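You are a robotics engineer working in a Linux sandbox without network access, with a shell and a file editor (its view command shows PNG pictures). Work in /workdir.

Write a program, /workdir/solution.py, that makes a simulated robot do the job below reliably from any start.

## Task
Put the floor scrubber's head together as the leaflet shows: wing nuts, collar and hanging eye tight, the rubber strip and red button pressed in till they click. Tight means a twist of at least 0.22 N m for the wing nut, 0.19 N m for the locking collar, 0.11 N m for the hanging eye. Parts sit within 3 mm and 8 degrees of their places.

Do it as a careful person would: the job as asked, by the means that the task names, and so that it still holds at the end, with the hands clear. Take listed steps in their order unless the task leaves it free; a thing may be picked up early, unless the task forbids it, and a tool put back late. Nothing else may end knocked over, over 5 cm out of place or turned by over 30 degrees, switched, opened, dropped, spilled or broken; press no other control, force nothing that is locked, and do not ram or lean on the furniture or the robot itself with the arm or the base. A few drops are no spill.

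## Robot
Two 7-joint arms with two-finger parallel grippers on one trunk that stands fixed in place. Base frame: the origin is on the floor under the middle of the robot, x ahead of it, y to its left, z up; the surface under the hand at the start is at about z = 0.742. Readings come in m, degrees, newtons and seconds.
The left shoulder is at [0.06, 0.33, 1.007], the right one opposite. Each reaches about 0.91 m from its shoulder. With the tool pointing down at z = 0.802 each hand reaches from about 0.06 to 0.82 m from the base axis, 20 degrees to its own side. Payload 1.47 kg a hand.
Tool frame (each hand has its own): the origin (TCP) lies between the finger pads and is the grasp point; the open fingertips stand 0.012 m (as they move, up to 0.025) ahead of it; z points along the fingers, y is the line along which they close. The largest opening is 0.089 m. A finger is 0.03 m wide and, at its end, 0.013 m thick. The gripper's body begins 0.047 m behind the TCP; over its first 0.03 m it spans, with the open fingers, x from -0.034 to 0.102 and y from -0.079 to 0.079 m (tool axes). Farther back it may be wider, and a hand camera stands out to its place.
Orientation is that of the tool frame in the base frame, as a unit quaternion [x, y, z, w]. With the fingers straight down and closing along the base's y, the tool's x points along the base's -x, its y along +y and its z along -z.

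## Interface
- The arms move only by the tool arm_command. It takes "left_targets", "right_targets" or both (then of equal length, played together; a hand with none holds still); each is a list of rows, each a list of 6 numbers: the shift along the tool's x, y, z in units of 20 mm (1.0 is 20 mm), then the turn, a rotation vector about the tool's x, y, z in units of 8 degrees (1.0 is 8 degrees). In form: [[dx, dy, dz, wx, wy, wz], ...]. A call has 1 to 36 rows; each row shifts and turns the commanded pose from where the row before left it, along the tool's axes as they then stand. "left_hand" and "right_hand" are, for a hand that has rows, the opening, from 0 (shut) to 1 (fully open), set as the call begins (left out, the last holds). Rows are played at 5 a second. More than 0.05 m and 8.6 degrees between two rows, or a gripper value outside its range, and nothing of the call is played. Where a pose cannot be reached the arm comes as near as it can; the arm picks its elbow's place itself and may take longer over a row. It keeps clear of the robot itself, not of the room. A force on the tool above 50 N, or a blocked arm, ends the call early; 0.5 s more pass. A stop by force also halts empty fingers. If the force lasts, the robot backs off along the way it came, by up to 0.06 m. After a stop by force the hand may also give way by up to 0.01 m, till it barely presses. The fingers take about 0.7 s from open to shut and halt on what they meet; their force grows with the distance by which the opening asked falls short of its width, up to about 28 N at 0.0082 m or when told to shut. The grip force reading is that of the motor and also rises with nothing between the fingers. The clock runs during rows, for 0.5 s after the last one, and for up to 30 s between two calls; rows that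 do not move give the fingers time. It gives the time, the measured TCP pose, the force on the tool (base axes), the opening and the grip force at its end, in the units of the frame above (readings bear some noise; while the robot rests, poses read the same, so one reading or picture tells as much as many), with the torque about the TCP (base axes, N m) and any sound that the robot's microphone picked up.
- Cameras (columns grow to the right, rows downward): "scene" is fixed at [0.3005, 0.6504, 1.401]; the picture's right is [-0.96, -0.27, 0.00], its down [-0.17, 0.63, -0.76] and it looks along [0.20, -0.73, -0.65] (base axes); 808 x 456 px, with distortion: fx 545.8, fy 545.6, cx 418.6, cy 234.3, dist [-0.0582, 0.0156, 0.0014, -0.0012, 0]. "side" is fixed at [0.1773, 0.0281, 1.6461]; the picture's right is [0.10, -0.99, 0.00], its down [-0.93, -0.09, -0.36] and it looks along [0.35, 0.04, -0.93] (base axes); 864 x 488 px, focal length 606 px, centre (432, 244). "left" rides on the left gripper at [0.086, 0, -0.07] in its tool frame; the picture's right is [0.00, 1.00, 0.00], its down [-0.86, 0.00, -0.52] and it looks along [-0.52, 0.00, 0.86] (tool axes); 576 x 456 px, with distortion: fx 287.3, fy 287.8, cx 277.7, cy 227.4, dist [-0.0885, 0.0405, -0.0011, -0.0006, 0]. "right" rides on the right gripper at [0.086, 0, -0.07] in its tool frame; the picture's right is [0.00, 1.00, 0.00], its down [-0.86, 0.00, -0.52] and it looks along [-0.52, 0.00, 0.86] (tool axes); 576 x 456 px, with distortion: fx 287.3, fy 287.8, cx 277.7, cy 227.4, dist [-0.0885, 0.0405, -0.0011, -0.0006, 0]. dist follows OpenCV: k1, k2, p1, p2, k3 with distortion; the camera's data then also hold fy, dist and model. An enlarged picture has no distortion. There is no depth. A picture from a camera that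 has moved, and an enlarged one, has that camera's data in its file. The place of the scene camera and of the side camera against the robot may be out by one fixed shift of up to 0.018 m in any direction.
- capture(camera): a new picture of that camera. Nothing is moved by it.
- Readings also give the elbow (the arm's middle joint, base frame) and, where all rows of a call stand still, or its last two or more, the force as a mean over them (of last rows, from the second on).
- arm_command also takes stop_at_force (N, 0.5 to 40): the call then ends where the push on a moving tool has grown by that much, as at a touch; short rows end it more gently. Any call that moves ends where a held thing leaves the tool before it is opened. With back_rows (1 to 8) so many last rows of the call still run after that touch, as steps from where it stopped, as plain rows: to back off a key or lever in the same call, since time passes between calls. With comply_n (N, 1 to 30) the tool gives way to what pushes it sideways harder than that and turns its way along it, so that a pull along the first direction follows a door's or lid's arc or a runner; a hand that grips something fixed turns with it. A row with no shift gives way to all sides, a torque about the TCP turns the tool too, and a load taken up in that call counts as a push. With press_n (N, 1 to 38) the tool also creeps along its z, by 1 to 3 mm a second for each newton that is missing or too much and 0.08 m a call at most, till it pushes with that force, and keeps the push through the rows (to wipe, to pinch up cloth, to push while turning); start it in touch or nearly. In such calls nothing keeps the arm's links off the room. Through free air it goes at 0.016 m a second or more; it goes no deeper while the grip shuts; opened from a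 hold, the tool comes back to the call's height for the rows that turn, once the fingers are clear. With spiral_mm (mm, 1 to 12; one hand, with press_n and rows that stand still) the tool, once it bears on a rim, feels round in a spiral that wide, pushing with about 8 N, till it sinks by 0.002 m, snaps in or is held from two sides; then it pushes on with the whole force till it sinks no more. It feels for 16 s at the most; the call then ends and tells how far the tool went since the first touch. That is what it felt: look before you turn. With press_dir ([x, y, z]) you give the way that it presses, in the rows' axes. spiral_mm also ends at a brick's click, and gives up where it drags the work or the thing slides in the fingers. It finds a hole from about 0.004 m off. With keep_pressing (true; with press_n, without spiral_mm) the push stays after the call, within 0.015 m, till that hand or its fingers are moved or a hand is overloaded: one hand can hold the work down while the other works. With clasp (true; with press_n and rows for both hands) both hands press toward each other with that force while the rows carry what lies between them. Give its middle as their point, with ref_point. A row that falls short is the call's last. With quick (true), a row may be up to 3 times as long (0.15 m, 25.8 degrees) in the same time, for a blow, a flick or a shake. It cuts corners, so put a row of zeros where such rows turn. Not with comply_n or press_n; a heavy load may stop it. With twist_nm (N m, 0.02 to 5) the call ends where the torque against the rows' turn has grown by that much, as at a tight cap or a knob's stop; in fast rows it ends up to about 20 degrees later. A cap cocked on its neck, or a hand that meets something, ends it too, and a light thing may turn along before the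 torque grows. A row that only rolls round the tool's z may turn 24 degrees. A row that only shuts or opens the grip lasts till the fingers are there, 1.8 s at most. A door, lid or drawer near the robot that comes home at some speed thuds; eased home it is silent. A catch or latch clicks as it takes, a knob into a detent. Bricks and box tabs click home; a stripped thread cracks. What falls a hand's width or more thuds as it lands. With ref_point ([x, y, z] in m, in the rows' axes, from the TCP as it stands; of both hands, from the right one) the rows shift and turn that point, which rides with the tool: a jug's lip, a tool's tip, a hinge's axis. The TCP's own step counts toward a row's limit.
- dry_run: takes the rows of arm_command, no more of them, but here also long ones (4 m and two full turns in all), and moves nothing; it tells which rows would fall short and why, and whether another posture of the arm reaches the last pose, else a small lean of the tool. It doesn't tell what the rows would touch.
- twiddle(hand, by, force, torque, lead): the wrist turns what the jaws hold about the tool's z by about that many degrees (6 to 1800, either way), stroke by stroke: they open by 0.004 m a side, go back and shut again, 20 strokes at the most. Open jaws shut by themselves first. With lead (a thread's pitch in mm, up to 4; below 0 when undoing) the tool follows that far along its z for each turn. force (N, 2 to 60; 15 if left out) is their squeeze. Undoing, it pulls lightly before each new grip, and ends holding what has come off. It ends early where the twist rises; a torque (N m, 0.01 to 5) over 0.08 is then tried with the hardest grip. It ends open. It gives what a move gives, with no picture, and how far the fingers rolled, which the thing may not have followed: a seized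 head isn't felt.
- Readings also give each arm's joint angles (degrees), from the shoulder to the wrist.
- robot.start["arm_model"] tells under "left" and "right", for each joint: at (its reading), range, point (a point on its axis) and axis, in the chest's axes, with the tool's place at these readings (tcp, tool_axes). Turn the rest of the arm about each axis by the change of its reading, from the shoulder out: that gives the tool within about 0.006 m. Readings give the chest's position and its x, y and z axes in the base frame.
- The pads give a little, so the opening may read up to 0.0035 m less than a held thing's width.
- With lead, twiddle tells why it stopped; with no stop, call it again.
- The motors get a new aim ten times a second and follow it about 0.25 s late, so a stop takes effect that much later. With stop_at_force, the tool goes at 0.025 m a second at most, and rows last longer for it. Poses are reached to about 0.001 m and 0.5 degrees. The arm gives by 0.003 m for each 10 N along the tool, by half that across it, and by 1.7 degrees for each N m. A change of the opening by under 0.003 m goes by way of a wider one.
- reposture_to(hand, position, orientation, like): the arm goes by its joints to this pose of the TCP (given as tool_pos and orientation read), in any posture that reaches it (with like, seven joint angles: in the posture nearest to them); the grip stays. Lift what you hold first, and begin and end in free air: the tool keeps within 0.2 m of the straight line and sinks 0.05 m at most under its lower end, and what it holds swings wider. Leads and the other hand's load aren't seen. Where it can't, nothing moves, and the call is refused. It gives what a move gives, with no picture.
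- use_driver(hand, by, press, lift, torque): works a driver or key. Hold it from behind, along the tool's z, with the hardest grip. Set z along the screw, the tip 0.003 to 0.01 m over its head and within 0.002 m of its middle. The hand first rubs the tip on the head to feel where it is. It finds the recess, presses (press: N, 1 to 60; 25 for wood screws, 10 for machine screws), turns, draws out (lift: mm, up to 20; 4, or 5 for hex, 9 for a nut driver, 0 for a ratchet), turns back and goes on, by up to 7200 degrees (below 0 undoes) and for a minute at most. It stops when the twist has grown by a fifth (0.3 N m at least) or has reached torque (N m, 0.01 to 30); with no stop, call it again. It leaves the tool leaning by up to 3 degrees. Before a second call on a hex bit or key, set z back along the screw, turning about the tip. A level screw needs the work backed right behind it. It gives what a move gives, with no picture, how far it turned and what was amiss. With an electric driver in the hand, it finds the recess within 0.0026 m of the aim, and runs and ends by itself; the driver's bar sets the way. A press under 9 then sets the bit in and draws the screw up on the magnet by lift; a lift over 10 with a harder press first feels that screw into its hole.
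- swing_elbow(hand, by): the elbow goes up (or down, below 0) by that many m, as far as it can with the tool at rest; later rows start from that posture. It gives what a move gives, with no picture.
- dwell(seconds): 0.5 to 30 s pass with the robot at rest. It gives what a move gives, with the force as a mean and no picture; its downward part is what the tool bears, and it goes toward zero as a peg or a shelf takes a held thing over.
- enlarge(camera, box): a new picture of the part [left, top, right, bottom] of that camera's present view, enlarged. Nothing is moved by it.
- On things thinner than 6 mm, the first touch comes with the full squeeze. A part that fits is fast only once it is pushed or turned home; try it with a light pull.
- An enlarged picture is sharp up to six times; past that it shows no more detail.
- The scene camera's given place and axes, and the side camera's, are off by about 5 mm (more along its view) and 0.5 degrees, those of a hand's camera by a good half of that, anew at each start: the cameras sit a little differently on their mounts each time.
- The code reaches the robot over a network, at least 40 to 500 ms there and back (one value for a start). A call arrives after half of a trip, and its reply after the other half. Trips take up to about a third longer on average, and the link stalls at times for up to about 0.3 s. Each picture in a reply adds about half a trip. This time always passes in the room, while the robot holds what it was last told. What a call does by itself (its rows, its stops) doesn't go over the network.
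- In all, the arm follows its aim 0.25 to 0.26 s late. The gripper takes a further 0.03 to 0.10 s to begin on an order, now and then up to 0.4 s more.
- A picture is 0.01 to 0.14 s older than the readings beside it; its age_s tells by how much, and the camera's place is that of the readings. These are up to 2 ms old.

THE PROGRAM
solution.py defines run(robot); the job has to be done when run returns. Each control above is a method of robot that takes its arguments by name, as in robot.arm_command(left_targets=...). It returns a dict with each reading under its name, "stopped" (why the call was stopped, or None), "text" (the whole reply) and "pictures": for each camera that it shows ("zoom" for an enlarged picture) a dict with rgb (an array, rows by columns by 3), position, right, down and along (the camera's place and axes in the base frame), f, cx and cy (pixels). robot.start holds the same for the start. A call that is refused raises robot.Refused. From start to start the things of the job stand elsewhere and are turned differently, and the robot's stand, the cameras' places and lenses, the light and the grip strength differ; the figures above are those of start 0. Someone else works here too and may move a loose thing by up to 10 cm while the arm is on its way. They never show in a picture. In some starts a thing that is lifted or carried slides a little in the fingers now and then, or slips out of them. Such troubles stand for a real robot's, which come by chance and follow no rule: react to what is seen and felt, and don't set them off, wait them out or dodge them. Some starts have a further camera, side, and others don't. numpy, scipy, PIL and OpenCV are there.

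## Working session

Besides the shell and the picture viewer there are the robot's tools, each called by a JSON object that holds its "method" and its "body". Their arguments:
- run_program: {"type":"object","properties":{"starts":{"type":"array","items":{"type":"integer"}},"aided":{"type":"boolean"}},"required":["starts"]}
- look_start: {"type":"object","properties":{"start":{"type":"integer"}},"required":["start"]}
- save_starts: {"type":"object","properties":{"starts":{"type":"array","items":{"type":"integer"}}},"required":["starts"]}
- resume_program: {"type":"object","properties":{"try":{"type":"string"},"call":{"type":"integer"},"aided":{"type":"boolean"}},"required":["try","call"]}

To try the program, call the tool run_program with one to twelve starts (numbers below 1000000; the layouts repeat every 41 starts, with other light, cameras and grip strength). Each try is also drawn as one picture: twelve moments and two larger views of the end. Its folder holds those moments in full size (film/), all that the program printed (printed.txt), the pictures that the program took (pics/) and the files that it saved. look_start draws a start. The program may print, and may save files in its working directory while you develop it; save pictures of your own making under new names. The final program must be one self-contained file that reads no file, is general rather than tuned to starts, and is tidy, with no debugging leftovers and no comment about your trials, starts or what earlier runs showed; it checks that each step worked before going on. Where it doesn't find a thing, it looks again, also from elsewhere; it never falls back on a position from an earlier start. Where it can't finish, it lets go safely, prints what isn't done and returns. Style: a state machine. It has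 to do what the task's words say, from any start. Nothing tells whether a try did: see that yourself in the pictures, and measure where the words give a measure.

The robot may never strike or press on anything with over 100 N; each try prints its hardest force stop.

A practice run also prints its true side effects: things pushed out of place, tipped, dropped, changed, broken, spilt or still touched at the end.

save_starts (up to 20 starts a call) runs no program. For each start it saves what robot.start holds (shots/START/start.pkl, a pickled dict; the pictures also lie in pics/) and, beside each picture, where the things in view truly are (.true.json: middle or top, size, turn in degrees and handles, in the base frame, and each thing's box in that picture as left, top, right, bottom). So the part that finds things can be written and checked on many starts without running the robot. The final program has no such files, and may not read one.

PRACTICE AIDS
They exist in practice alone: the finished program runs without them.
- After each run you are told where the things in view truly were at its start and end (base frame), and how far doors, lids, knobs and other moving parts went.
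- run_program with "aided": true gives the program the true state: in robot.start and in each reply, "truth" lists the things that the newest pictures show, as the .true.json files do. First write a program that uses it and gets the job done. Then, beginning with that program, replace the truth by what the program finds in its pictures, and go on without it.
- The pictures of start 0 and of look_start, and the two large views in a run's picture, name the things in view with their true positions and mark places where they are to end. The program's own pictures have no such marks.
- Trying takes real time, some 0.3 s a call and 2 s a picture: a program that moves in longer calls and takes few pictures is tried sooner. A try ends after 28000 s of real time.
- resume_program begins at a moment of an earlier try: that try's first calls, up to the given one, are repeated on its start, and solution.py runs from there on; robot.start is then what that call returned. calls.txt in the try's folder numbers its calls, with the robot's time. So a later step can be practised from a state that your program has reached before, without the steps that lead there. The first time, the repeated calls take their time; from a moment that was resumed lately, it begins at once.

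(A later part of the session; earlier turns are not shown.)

```bash
cd /workdir && ls && wc -l src/*.py && nproc
```

```text
__pycache__
build.py
cal0.py
dev.py
devrun.py
ed.py
exp.py
layouts.py
lib.py
lv.py
mont.py
pics
prof.py
q.py
rect.py
runs
shapefit.py
shots
show.py
solution.py
src
src_v0
start0
t.py
t2.py
tab.py
tcal.py
tdiag.py
tplan.py
tsort.py
tsurvey.py
v
    92 src/p10_geometry.py
   205 src/p20_shapes.py
   200 src/p30_vision.py
   137 src/p35_search.py
   281 src/p40_arm.py
   169 src/p50_parts.py
   148 src/p55_sight.py
   225 src/p60_plan.py
   512 src/p70_job.py
  1969 total
2
```

```bash
cd /workdir && cat src/p55_sight.py
```

```text
# ---------------------------------------------------------------- telling where things are from the views

def best(found):
    return max(found, key=lambda pair: pair[0])


def best_fit(kind, starts, views, leeway, others=()):
    """Of the fits from these first guesses the one that the views bear out best, as (merit, pose).

    A poor fit is tried again further along the thing's length, as few edges tell where it ends.
    """
    def rated(start, spreads):
        pose = fit(kind.shape, start, views, leeway, spreads, others)
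        return merit(kind, pose, views, others), pose

    quality, pose = best(rated(start, COARSE + FINE) for start in starts)
    if quality > 0.55:
        return quality, pose
    return best([(quality, pose)] + [rated(pose @ Pose(x * MM * X), FINE[2:]) for x in (-3, -2, -1, 1, 2, 3)])


def find_level(kind, guess, views, reach, degrees, others=()):
    """A thing that stays level and is within some reach and turn of a guess, as (merit, pose)."""
    middle = guess(kind.shape.centre)
    starts = search(kind, kind.around(guess, degrees), views, middle - reach, middle + reach, others, 2)
    return best_fit(kind, [guess] + starts, views, LEVEL, others)


def settle(kind, start, views, others):
    """A loose part, fitted in all ways and then laid exactly as it can rest, if it is that nearly; as (merit, pose)."""
    shape = kind.shape
    pose = fit(shape, start, views, UPRIGHT, (1.5, 1.0), others)
    pose = fit(shape, pose, views, FREE, (1.5,) + FINE, others)
    tilt = angle(pose.axis, Z)
    up = min((turn(X, side * way)[2] for way, _ in kind.ways for side in (1, -1)), key=lambda v: angle(v, pose.R[2]))
    if kind.round and 20 < tilt < 160:
        up = unit(pose.R[2] * [1, 1, 0])
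        way = np.radians(min((way for way, _ in kind.ways), key=lambda way: abs(way - tilt)))
        up = up * np.sin(way) + Z * np.cos(way)
    found = [pose]
    if angle(up, pose.R[2]) < 9:
        rested = pose.turned(swing(pose.R @ up, Z), pose(shape.centre))
        found.insert(0, fit(shape, rested, views, UPRIGHT, FINE[1:], others))
    merits = [merit(kind, pose, views, others) for pose in found]
    k = int(merits[-1] > 1.08 * merits[0])
    return merits[k], found[k]


def tipped_over(kind, pose, views, others, trust=1.0):
    """The best fit from a pose tipped to all sides, as (merit, pose)."""
    starts = [pose.turned(turn(pose.R @ turn(Z, yaw)[0], 18), pose(kind.shape.centre)) for yaw in range(0, 360, 60)]
    quality, pose = best(settle(kind, start, views, others) for start in starts)
    return trust * quality, pose


def find_part(kind, guess, views, others):
    """A loose part at or near a guess, however it lies, as (merit, pose)."""
    middle, foot = guess(kind.shape.centre), guess(kind.shape.corners)[:, 2].min()
    stances = kind.stances(foot if foot > BOARD_LEVEL + 0.02 else BOARD_LEVEL)
    starts = [guess] + search(kind, stances, views, middle - 0.02, middle + 0.02, others, 4)
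    quality, pose = best(settle(kind, start, views, others) for start in starts)
    return (quality, pose) if quality > 0.55 else best([(quality, pose), tipped_over(kind, pose, views, others)])


def candidates(world, kind, views, on_block):
    """Where parts of a kind may lie, on the bench or also on the block, as (merit, pose) pairs."""
    others = [(BLOCK, world.block)] + world.assembly()
    if kind is STRIP_KIND:
        in_clips = find_level(kind, world.board @ CLIPS, views, 0.012, 2, others)
        if in_clips[0] > 0.12:
            return [in_clips]
    starts = search(kind, kind.stances(BOARD_LEVEL), views, world.board((-0.12, -0.36, 0)),
                    world.board((0.105, 0.385, 0)), others, 14)
    starts += [part.lying for part in world.parts if part.kind is kind and part.lying]
    if on_block:
        corners = world.block(BLOCK.corners)
        starts += search(kind, kind.stances(BLOCK_LEVEL + 2 * MM), views, corners.min(0), corners.max(0), (), 6)
    found = []
    for start in starts:
        showing = [view for view in views if view.sees(start(kind.shape.skin), others).mean() > 0.3]
        if showing:
            found.append(settle(kind, start, showing, others))
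    return found


def sort_out(world, views, doubted, dropped=None):
    """Gives each part that is still loose its likeliest place; two things cannot be in the same place."""
    wanted = [part for part in world.parts if not part.seated]
    found = []
    for kind in dict.fromkeys(part.kind for part in wanted):
        for quality, pose in candidates(world, kind, views, kind is dropped):
            doubts = sum(k is kind and np.linalg.norm(pose(kind.shape.centre) - place) < 0.015 for k, place in doubted)
            if quality > 0.1:
                found.append((quality * 0.6 ** doubts, kind, pose))
    for part in wanted:
        part.lying = None
    for _, kind, pose in sorted(found, key=lambda item: -item[0]):
        vacant = [part for part in wanted if part.kind is kind and not part.lying]
        taken = Room(world.boxes()[len(GROUND):])
        if vacant and np.mean([taken.gaps([point]).min() == 0 for point in pose(kind.shape.skin)]) < 0.3:
            vacant[0].lying = pose
    nuts = [part for part in wanted if part.kind is NUT_KIND and part.lying]
    for part, pose in zip(nuts, sorted((part.lying for part in nuts), key=lambda pose: world.block.inv(pose.p)[0])):
        part.lying = pose


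def find_in_hand(kind, pose, pinched, views, others):
    """A held part at or near a pose, as (merit, pose); `pinched` is the tool's frame moved to the point between the pads.

    The camera looks along the strip, and so cannot tell how low that hangs.
    """
    shape = kind.shape
    spin = 8 if shape is PLATE else 1.5

    def rated(step, leeway, spreads):
        start = pinched @ Pose().nudged(np.r_[np.multiply(step[:3], MM), np.radians(step[3:])]) @ pinched.inv @ pose
        found = fit(shape, start, views, leeway, spreads, others, pinched)
        return agreement(shape, found, views, others), found

    if shape is STRIP:
        return rated(STILL, (1, 0.3, 0, 0.5, 0, spin), FINE)
    quality, snug = rated(STILL, (0.3, 0.3, 0.3, 1, 3, spin), FINE)
    if quality > 0.5 and np.linalg.norm(snug(pose.inv(pinched.p)) - pinched.p) < 0.7 * MM:
        return quality, snug
    steps = [(x, 0, z, 0, 0, 0) for x in (-3, 0, 3) for z in (-3, 0, 3, 7)]
    steps += [(0, 0, 0, 0, y, 0) for y in (-24, -12, -5, 5, 12, 24)] + [(0, 0, 0, 0, 0, z * spin) for z in (-1.5, 1.5)]
    loose = best(rated(step, (1.5, 0.4, 2, 2, 8, spin), (2.0,) + FINE[:-1]) for step in steps)
    if loose[0] < 0.35:
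        steps = [(0, 0, z, x, y, 0) for z in (-6, 0, 6) for x in (-12, 0, 12) for y in (-15, 0, 15)]
        loose = best([loose] + [rated(step, (3, 1, 3, 8, 8, spin), (2.0,) + FINE[:-1]) for step in steps])
    return loose if loose[0] > max(quality + 0.04, 0.3) else (quality, snug)


def find_seated(world, part, views):
    """A part in its seat, as (merit, pose on the block)."""
    heights = np.linspace(part.home, part.enough, int((part.enough - part.home) / (4 * MM)) + 2)
    yaws = (0,) if part.kind.round or part.seatings is HALF_TURNS else range(0, 180, 20)
    guesses = [world.block @ Pose(part.seat.p + height * Z, part.seated.R).spun(yaw) for height in heights for yaw in yaws]
    others, spin = world.solids(part), 15 if len(yaws) > 1 else 1
    rough = [fit(part.shape, guess, views, (0.3, 0.3, 3, 0, 0, spin), (2.0, 1.0), others) for guess in guesses]
    pose = max(rough, key=lambda pose: agreement(part.shape, pose, views, others, 0.4 * MM))
    pose = fit(part.shape, pose, views, (0.7, 0.7, 2, 2, 2, spin), FINE, others)
    quality = merit(part.kind, pose, views, others)
    if quality < 0.4 and not part.engaged and part.shape is not STRIP:
        quality, pose = best([(quality, pose), tipped_over(part.kind, pose, views, others, 0.8)])
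    return quality, world.block.inv @ pose
```

```bash
cd /workdir && cat src/p70_job.py
```

```text
# ---------------------------------------------------------------- the job

MOST_SETBACKS = 10
MOST_HOPS = 18
MOST_DRIFT = 40


class State(Enum):
    """Each state is the method of Job of that name, which gives the state that follows."""
    SURVEY = 'survey'
    CALIBRATE = 'calibrate'
    SORT = 'sort'
    CHOOSE = 'choose'
    LOOK = 'look'
    PLAN = 'plan'
    MAKE_ROOM = 'make_room'
    PICK = 'pick'
    SET_DOWN = 'set_down'
    CARRY = 'carry'
    INSERT = 'insert'
    INSERT_STRIP = 'insert_strip'
    CHECK = 'check'
    SCREW = 'screw'
    PRESS = 'press'
    RECOVER = 'recover'
    FINISH = 'finish'


class Job:
    def __init__(self, robot):
        readings = dict(robot.start)
        self.arms = [Arm(robot, side, readings) for side in ('left', 'right')]
        self.world = World(self.arms)
        self.part = self.world.parts[0]
        self.setbacks = self.surveys = self.stopovers = 0
        self.calibrated = self.lost = self.room_made = False
        self.scans, self.views, self.doubted = {}, [], []
        self.way = self.origin = self.holder = self.block_goal = None

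    def run(self):
        for arm in self.arms:
            arm.straighten(arm.parking)
        state = State.SURVEY
        while state:
            try:
                state = getattr(self, state.value)()
            except Setback as setback:
                print(f'{self.part.name}, {state.value}: {setback}')
                self.setbacks += 1
                self.lost |= setback.lost
                state = State.RECOVER if self.setbacks < MOST_SETBACKS else State.FINISH

    # ---- moves and looks that the states share

    def other(self, arm):
        return self.arms[arm is self.arms[0]]

    def travel(self, arm, goal, opening=None, without=None):
        """Takes a hand to a frame, after parking the other one unless that steadies the block."""
        if self.other(arm) is not self.holder:
            self.park(self.other(arm))
        self.cross(arm, goal, opening, without)

    def cross(self, arm, goal, opening=None, without=None):
        if arm.drift > MOST_DRIFT and not arm.load:
            arm.move(*clear_way(self.world, arm, arm.drawn_in(arm.aim.shifted(max(HIGH_UP - arm.aim.p[2], 0) * Z))))
            arm.straighten(arm.pose)
        arm.go(*clear_way(self.world, arm, goal, opening, without), opening=None if arm.load else opening, rest=2)

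    def park(self, arm):
        if arm.aim.gap(arm.parking)[0] > 0.02:
            self.cross(arm, arm.parking)
            if arm.drift > MOST_DRIFT / 3:
                arm.straighten(arm.parking)

    def visit(self, points, without=None, seen=(), arms=None, **options):
        """Brings a hand camera close to the points; gives that arm."""
        arm, tool = viewpoint(self.world, arms or self.arms, points, without, [view.camera.p for view in seen], **options)
        self.travel(arm, tool, LOOKING_OPENING)
        return arm

    def sight_block(self, arm, spot):
        """Finds the block anew from where the hand is; gives the views, that of the spot on the block first."""
        world = self.world
        views = [arm.look(world.block(spot), 0.075)] + [arm.look(world.block((x, 0, 0)), 0.1) for x in (-0.1, 0.1)]
        quality, pose = find_level(BLOCK_KIND, world.block, views, 0.012, 4, world.solids()[1:])
        if quality < 0.3:
            raise Setback('the block is not where it was', lost=True)
        world.block = pose
        return views

    def sight_load(self, arm):
        """Finds how the held part sits in the fingers now."""
        pose = arm.pose @ arm.load.pose
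        pinched = Pose(pose(self.way.grasp.point), arm.pose.R)
        others = [solid for solid in self.world.solids() if solid[0] is not self.part.shape]
        quality, pose = find_in_hand(self.part.kind, pose, pinched, arm.look_over(self.part.shape, pose, 0.012), others)
        if quality < 0.18 - 0.03 * self.setbacks and self.part.shape is not STRIP:
            raise Setback('it cannot be made out between the fingers')
        arm.load = arm.load._replace(pose=arm.pose.inv @ pose)

    def sight_seat(self, arm):
        """Finds the part's seat anew, unless the camera sees the block's top at too flat an angle."""
        world, base = self.world, self.part.base
        if self.sees_from_above(arm, arm.pose):
            views = self.sight_block(arm, self.part.seat(self.part.entry * Z))
            if base:
                plate = fit(PLATE, world.block @ base.seated, views, (0.6, 0.6, 0, 0, 0, 0.6), FINE, world.solids(base)[1:])
                base.seated = world.block.inv @ plate

    def sees_from_above(self, arm, tool):
        return angle(tool(arm.mount.p) - self.world.seat(self.part).p, Z) < 58

    def holding(self, arm, pose):
        """The tool's frame that puts the held part at a pose over its seat."""
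        return self.world.block @ Pose(self.part.seat.p, self.way.goal.pose.R) @ pose @ arm.load.pose.inv

    def held_pose(self, arm):
        """Where the held part is over its seat."""
        return (self.world.block @ Pose(self.part.seat.p, self.way.goal.pose.R)).inv @ arm.pose @ arm.load.pose

    def let_go(self, arm):
        """Opens the fingers a little, if they hold anything, and lifts them off."""
        arm.load = None
        if arm.squeezing:
            arm.grip(arm.width + 8 * MM)
        if arm is self.holder:
            self.holder = None
        if arm.pose.p[2] < 0.92:
            arm.move(arm.drawn_in(lifted(arm.pose, HOVER)), step=0.012)

    def steady(self, arm, hold, opening):
        """Grips the block by its end."""
        self.travel(arm, lifted(self.world.block @ hold, HOVER), opening)
        self.sight_block(arm, hold.p)
        if arm.feel(self.world.block @ hold, 4, 5 * MM):
            raise Setback('something is in the way beside the block', lost=True)
        self.holder = arm
        if abs(arm.grip(0) - 0.0575) > 4 * MM:
            raise Setback('the fingers missed the block', lost=True)

    # ---- finding everything

    def survey(self):
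        """Scans the bench with both hand cameras, each time from slightly different places."""
        dx, dy = 0.04 * turn(Z, 120 * self.surveys)[0, :2] * bool(self.surveys)
        middle = self.world.board.p[1] if self.calibrated else 0.06
        self.surveys += 1
        for arm in self.arms:
            y = middle + 0.16 * arm.sign
            area = np.array(list(itertools.product(np.linspace(0.43, 0.79, 7), y + np.linspace(-0.28, 0.28, 10), [0.75])))
            near, far = np.array([0.55 + dx, y + dy, 1.09]), np.array([0.62 - abs(dx), y - dy, 1.08])
            self.scans[arm] = []
            for tool in (arm.frame(near, -140 * arm.sign), arm.frame(far, -heading(far - arm.shoulder), unit(0.1 * X - Z))):
                self.travel(arm, arm.drawn_in(tool), 0.0)
                self.scans[arm].append(arm.scan(area, 2.7))
        views = sum(self.scans.values(), [])
        blocks = search(BLOCK_KIND, BLOCK_KIND.stances(BLOCK_LEVEL - 0.0225), views, (0.47, -0.25), (0.78, 0.33), count=3)
        if not blocks:
            raise Setback('the block was not seen', lost=True)
        self.world.block = best_fit(BLOCK_KIND, blocks, views, LEVEL)[1] if self.calibrated else blocks[0]
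        if not self.calibrated:
            level = BOARD_KIND.around(Pose(BOARD_LEVEL * Z), 4)
            self.world.board = search(BOARD_KIND, level, views, (0.5, -0.15), (0.75, 0.25), [(BLOCK, self.world.block)])[0]
        self.lost = False
        return State.SORT if self.calibrated else State.CALIBRATE

    def calibrate(self):
        """Measures how each camera sits on its hand, by looking at the block from three sides."""
        world = self.world
        for arm in self.arms[::-1]:
            along = arm.sign * np.sign(world.block.R[1, 0]) * X
            views, guesses, merits = [], [], []
            for spin in np.array([-105, 0, 105]) * arm.sign + wrap(20 * self.setbacks, 50):
                self.visit(world.block([0.03 * along]), arms=[arm], distance=0.1, spins=(spin - 15, spin, spin + 15))
                pair = [arm.look(world.block(x * along), 0.11) for x in (0.09, -0.04)]
                level = find_level(GAUGE_KIND, world.block, pair, 0.016, 4)[1]
                starts = [level.shifted(further * MM * unit(level.p - pair[0].camera.p)) for further in range(-8, 9, 4)]
                quality, guess = best_fit(GAUGE_KIND, starts, pair, ASKEW)
                views, guesses, merits = views + pair, guesses + [guess] * 2, merits + [quality]
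            block, mount = calibrate(GAUGE, level, guesses, views)
            if min(*merits, merit(GAUGE_KIND, block, views)) < 0.5 - 0.04 * self.setbacks:
                raise Setback('the views of the block do not agree', lost=True)
            world.block, arm.mount = block, mount
            for view in self.scans[arm]:
                view.mount = mount
        block = [(BLOCK, world.block)]
        world.board = find_level(BOARD_KIND, world.board, sum(self.scans.values(), []), 0.015, 2, block)[1]
        top = world.board(list(itertools.product(np.linspace(-0.1, 0.1, 20), np.linspace(-0.22, 0.22, 44), [0])))
        for arm, scans in self.scans.items():
            tones = np.concatenate([view.tones_at(top)[view.sees(top, block)] for view in scans])
            arm.wood = arm.wood + np.median(tones, axis=0)[1:]
            for view in scans:
                view.adjust(arm.mount, arm.wood)
        self.calibrated = True
        return State.SORT

    def sort(self):
        dropped = self.part.kind if self.origin else None
        sort_out(self.world, sum(self.scans.values(), []), self.doubted, dropped)
        return State.CHOOSE

    def choose(self):
        """Goes on with the first part of the leaflet that is not done."""
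        part = next((part for part in self.world.parts if not part.done), None)
        if part is None:
            return State.FINISH
        if part is not self.part:
            self.part, self.setbacks, self.stopovers, self.room_made, self.origin = part, 0, 0, False, None
        return State.CHECK if part.seated else State.LOOK

    # ---- taking a part to its seat

    def look(self):
        """Measures the loose part closely, from two sides."""
        part = self.part
        if not part.lying:
            raise Setback('it was not seen', lost=True)
        self.views = []
        for _ in range(2):
            arm = self.visit(part.lying(part.shape.skin), part, self.views)
            self.views += arm.look_over(part.shape, part.lying, 0.03)
        quality, pose = find_part(part.kind, part.lying, self.views, self.world.solids(part))
        if quality < (0.18 if part.shape is STRIP else 0.28):
            raise self.doubt('it is not where it was seen')
        part.lying = pose
        return State.PLAN

    def doubt(self, reason):
        """The setback for a part that is not where it was thought to lie; that place counts for less from now on."""
        self.doubted.append((self.part.kind, self.part.lying(self.part.shape.centre)))
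        return Setback(reason, lost=True)

    def followable(self, ways, frame):
        """The first of the ways that the arm can really follow; after setbacks the very first are passed over."""
        passed = None
        for count, way in enumerate(itertools.islice(ways, 20)):
            start = picking_frame(way.arm, self.part.lying, way.grasp, way.start)
            ends = [frame @ pose @ way.grasp.tool for pose in way.goal.passes]
            self.park(self.other(way.arm))
            if way.arm.can_follow(lifted(start, HOVER), start, lifted(ends[0], HOVER), *ends):
                passed = way
                if count >= self.setbacks - 1:
                    break
        return passed

    def plan(self):
        """Chooses hand and grasp: straight to the seat if that can be, else by way of a stopover."""
        world, part = self.world, self.part
        self.way = self.followable(carries_to_seat(world, part), world.block)
        cost = self.way.cost if self.way else np.inf
        if cost > 12 and not self.room_made and world.block.gap(part.lying)[0] < 0.18:
            self.block_goal, eased = elbow_room(world, part)
            if eased < cost - 4:
                return State.MAKE_ROOM
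        if not self.way and self.stopovers < 4:
            self.stopovers += 1
            self.way = self.followable(detours(world, part), Pose())
        if not self.way:
            raise Setback('no hand can take it as it lies', lost=True)
        return State.PICK

    def make_room(self):
        """Slides the block a little away from the part."""
        self.room_made = True
        shift = self.block_goal.p - self.world.block.p
        options = [(cost, arm, hold, opening) for arm in self.arms for cost, hold, opening in holds(self.world, arm)[:1]]
        if options:
            _, arm, hold, opening = min(options, key=lambda option: option[0])
            self.steady(arm, hold, opening)
            arm.feel(arm.pose.shifted(shift), 10, 3 * MM)
            self.world.block = arm.pose @ hold.inv
            self.world.block = Pose([*self.world.block.p[:2], BLOCK_LEVEL], turn(Z, heading(self.world.block.R[:, 0])))
            self.let_go(arm)
            self.sight_block(arm, hold.p)
        return State.LOOK

    def pick(self):
        """Takes a last look from just above the part, comes down on it feeling its way, grips and lifts."""
        part, (_, arm, grasp, start, goal) = self.part, self.way
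        self.travel(arm, lifted(picking_frame(arm, part.lying, grasp, start), HOVER), grasp.opening)
        views, others = arm.look_over(part.shape, part.lying, 0.02), self.world.solids(part)
        part.lying = fit(part.shape, part.lying, views + self.views, (0.7, 0.7, 0.5, 0, 0, 2), FINE, others)
        shown = np.any([view.sees(part.lying(part.shape.skin), others) for view in views], axis=0).mean()
        if shown > 0.4 and merit(part.kind, part.lying, views, others) < 0.13:
            raise Setback('it has been moved', lost=True)
        tool = picking_frame(arm, part.lying, grasp, start)
        if not arm.feel(lifted(tool, 5 * MM), 3, 4 * MM):
            arm.feel(tool, 2.5)
        if arm.pose.gap(tool)[0] > 3.5 * MM:
            raise Setback('the fingers met something on the way down')
        if abs(arm.grip(0) - grasp.width) > min(3.5 * MM, 0.6 * grasp.width):
            raise self.doubt('the fingers did not close on it as expected')
        held = arm.pose.inv @ part.lying.spun(start[0])
        point = held(grasp.point)
        held = held.turned(swing(held.R @ grasp.tool.R[:, 1], Y), point).shifted(-point[1] * Y)
        arm.load, self.origin, part.lying = Load(part.shape, held, arm.width), arm.pose @ held, None
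        arm.clicked = False
        arm.go(lifted(tool, HOVER), step=0.007, rest=2)
        self.sight_load(arm)
        return State.SET_DOWN if goal.side is None else State.CARRY

    def put_down(self, arm, pose):
        """Sets the held part down at a pose on the bench."""
        tool = pose @ arm.load.pose.inv
        self.travel(arm, lifted(tool, HOVER))
        if not arm.feel(lifted(tool, 5 * MM), 3, 4 * MM):
            arm.feel(lifted(tool, -6 * MM), 2)
        self.part.lying = arm.pose @ arm.load.pose
        self.let_go(arm)

    def set_down(self):
        self.put_down(self.way.arm, self.way.goal.pose)
        return State.LOOK

    def carry(self):
        """Brings the part over its seat, and measures both there."""
        world, part, arm = self.world, self.part, self.way.arm
        over = Pose((part.entry + 0.016) * Z)
        if not self.sees_from_above(arm, self.holding(arm, over)):
            self.visit(world.seat(part)([part.entry * Z]), arms=[arm], distance=0.09)
            self.sight_seat(arm)
            self.sight_load(arm)
        self.travel(arm, self.holding(arm, over))
        self.sight_seat(arm)
        self.sight_load(arm)
        if arm.strain(self.holding(arm, Pose()), slack=0.008) == np.inf:
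            raise Setback('it has turned too far in the fingers')
        return State.INSERT_STRIP if part.shape is STRIP else State.INSERT

    def release_in_seat(self, arm):
        part, height = self.part, self.held_pose(arm).p[2]
        part.seated = Pose(part.seat.p + min(height, part.rest) * Z, self.way.goal.pose.R)
        part.clicked = part.fast = part.engaged = arm.clicked and bool(part.pressed_at)
        self.let_go(arm)
        return State.CHECK

    def insert(self):
        """Lowers the part into its seat; where it meets the rim, lifts it, measures again and tries close by."""
        part, arm = self.part, self.way.arm
        for hop in range(MOST_HOPS):
            aside = 0.4 * MM * np.sqrt(max(hop - 1, 0)) * turn(Z, 137.5 * hop)[0]
            arm.go(self.holding(arm, Pose(aside + (part.entry + 2.5 * MM) * Z)), step=0.008)
            bottom = self.holding(arm, Pose(aside + (part.rest - 0.7 * MM) * Z))
            arm.feel(bottom, 2)
            if part.enough < self.held_pose(arm).p[2] < part.entry - 1.5 * MM:
                arm.feel(bottom, 5)
            if self.held_pose(arm).p[2] < part.enough:
                return self.release_in_seat(arm)
            arm.go(self.holding(arm, Pose((part.entry + 5 * MM) * Z)), step=0.005, rest=2)
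            if hop % 3 == 0:
                self.sight_seat(arm)
            self.sight_load(arm)
        arm.go(self.holding(arm, Pose((part.entry + 0.016) * Z)))
        raise Setback('it does not go in')

    def insert_strip(self):
        """Sets one corner into the slot, squares the strip up in it, slides it to the end and lowers the rest."""
        part, arm, side = self.part, self.way.arm, self.way.goal.side

        def at(along, aside, height, pitch=STRIP_PITCH, roll=STRIP_ROLL):
            return self.holding(arm, strip_by_corner(side, along, aside, height, pitch, roll))

        for _ in range(4):
            arm.go(at(4, -1.4, 12), step=0.006)
            if arm.feel(at(4, -1.4, -8), 2):
                error = self.held_pose(arm)((-0.1, side * 2.9 * MM, 0))[2] - STRIP_TOUCH * MM
                arm.load = arm.load._replace(pose=arm.pose.inv @ (arm.pose @ arm.load.pose).shifted(-error * Z))
            arm.move(at(4, 1.4, STRIP_TOUCH - 0.7), at(4, 0.6, -3.5, roll=0), step=1 * MM, twist=2.5)
            arm.move(at(-2.5, 0.3, -3.5, roll=0), step=2 * MM)
            arm.move(at(-2.5, 0.2, -3.5, 0, 0), twist=0.7)
            arm.feel(at(-2.5, 0.2, -16, 0, 0), 7)
            if arm.clicked or self.held_pose(arm).p[2] < part.enough:
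                return self.release_in_seat(arm)
            arm.go(lifted(arm.pose, 0.022), step=0.005, rest=2)
            self.sight_seat(arm)
            self.sight_load(arm)
        raise Setback('it does not go in')

    # ---- making it fast

    def check(self):
        """Looks from two sides at how the part sits, and tells from that what is left to do."""
        world, part, views = self.world, self.part, []
        for _ in range(2):
            arm = self.visit((world.block @ part.seated)(part.shape.skin[part.shape.skin[:, 2] > 0.012]), part, views)
            views += self.sight_block(arm, part.seated(part.shape.centre))[:3 if part.shape.radius > 0.05 else 1]
        quality, seated = find_seated(world, part, views)
        height = seated.p[2]
        if quality < 0.2 or np.linalg.norm((seated.p - part.seat.p)[:2]) > 2.5 * MM or angle(seated.axis, Z) > 7 \
                or height > part.enough + 1 * MM:
            if not part.engaged:
                part.lying, part.seated = world.block @ seated, None
            raise Setback('it does not sit in its seat', lost=part.engaged)
        part.seated = Pose(seated.p, turn(Z, heading(seated.R[:, 0])))
        if not part.fast and (part.thread or part.pressed_at):
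            return State.SCREW if part.thread else State.PRESS
        if height > part.home + (3.5 if part.clicked else 1.8) * MM:
            part.fast = False
            if not part.engaged:
                part.lying, part.seated = world.block @ seated, None
            raise Setback('it is not fully home')
        part.seated.p[2], part.done = part.home, True
        return State.CHOOSE

    def screw(self):
        """Turns the part down by half turns, while the other hand steadies the block, until the twist is there."""
        world, part, thread = self.world, self.part, self.part.thread
        ways = screwings(world, part)
        if not ways:
            raise Setback('the hands have no room to turn it', lost=True)
        _, worker, holder, hold, opening, axis, last = ways[min(self.setbacks // 2, len(ways) - 1)]
        self.steady(holder, hold, opening)
        height = part.seated.p[2]

        def at(spin):
            return turning_frame(worker, part, world.seat(part)(height * Z), spin, axis)

        wings = heading((world.block @ part.seated).R[:, 0]) - heading(at(0).R[:, 0])
        spin = last + 180 - (0 if part.kind.round else (last - wings) % 180)
        self.travel(worker, lifted(at(spin), HOVER), thread.opening * MM)
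        self.sight_block(worker, part.seated.p)
        if worker.feel(at(spin), 4, 4 * MM):
            raise Setback('the fingers met something on the way down')
        part.engaged, turns, twists = True, 0.0, []
        while not part.fast:
            if turns > (part.rest - part.home) / (thread.pitch * MM) + 3:
                raise Setback('it does not get tight')
            if abs(worker.grip(0) - thread.width * MM) > 0.5 * thread.width * MM:
                raise Setback('the fingers did not close on it as expected')
            part.fast = self.stroke(worker, last, height - part.home < 0.7 * thread.pitch * MM, twists)
            now = worker.spin(worker.pose)
            turns += (spin - now) / 360
            height, spin = max(height - thread.pitch * MM * (spin - now) / 360, part.home), now
            part.seated = Pose(part.seat.p + height * Z, turn(Z, heading(world.block.R.T @ worker.pose.R[:, 0])))
            if not part.fast and spin < last + 4:
                worker.turn_back(lifted(at(spin), BACKSTROKE_LIFT), at(spin + 180), thread.opening * MM)
                spin += 180
        self.let_go(worker)
        self.cross(worker, worker.drawn_in(lifted(worker.pose, 0.03)))
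        self.let_go(holder)
        return State.CHECK

    def stroke(self, arm, last, near_home, twists):
        """Turns the gripped part as far as the spin `last`, in small steps once it is snug; tells whether it is tight.

        `twists` are those measured since it became snug.
        """
        thread = self.part.thread
        if not twists and not arm.roll(arm.spin(arm.pose) - last, thread.pitch * MM, 8 if near_home else 20, twist_nm=0.12):
            if arm.twist(1) < 0.12:
                return False
        while True:
            twists.append(arm.twist(3))
            if twists[-1] > thread.twist or (len(twists) >= 8 and np.mean(twists[-8:]) > 0.87 * thread.twist):
                return True
            if len(twists) >= 6 and max(twists[-6:]) < 0.07:
                twists.clear()
                return False
            if arm.spin(arm.pose) < last + 4:
                return False
            arm.roll(2.5 if max(twists[-4:]) > 0.6 * thread.twist else 5, 0, 5)

    def press(self):
        """Presses on the part with shut fingers, harder each time, until it clicks."""
        world, part = self.world, self.part
        for force, point in itertools.product((10, 25), part.pressed_at):
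            ways = pressings(world, part, point)
            if not ways:
                raise Setback('no hand has room to press it', lost=True)
            _, arm, tool = ways[0]
            self.travel(arm, lifted(tool, 0.02), 0.0)
            arm.clicked, part.engaged = False, True
            arm.go(lifted(tool, 4 * MM), step=0.008)
            arm.feel(lifted(tool, part.home - part.seated.p[2] - 0.4 * MM * force - 2 * MM), force)
            arm.go(lifted(tool, 0.02), step=0.012)
            if arm.clicked:
                part.clicked = True
                break
        part.fast = True
        return State.CHECK

    # ---- when things go wrong, and the end

    def recover(self):
        """Puts back what is held and frees the hands; then looks for whatever has been lost sight of."""
        for arm in sorted(self.arms, key=lambda arm: arm is self.holder):
            if arm.load:
                arm.move(arm.drawn_in(lifted(arm.pose, 0.02)), step=0.007)
                self.put_down(arm, self.origin)
            self.let_go(arm)
        return State.SURVEY if self.lost else State.CHOOSE

    def finish(self):
        """Leaves the hands empty and clear, and tells what is not done."""
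        for arm in sorted(self.arms, key=lambda arm: arm is self.holder):
            if arm.load:
                arm.move(arm.pose.shifted((BOARD_LEVEL - arm.pose.p[2]) * Z), step=3 * MM, stop_at_force=3)
            self.let_go(arm)
        for arm in self.arms:
            try:
                self.park(arm)
            except Setback:
                arm.move(arm.drawn_in(lifted(arm.pose, 0.1)))
        missing = [part.name for part in self.world.parts if not part.done]
        print('Not done: ' + ', '.join(missing) if missing else 'The scrubber head is put together.')


def run(robot):
    Job(robot).run()
```

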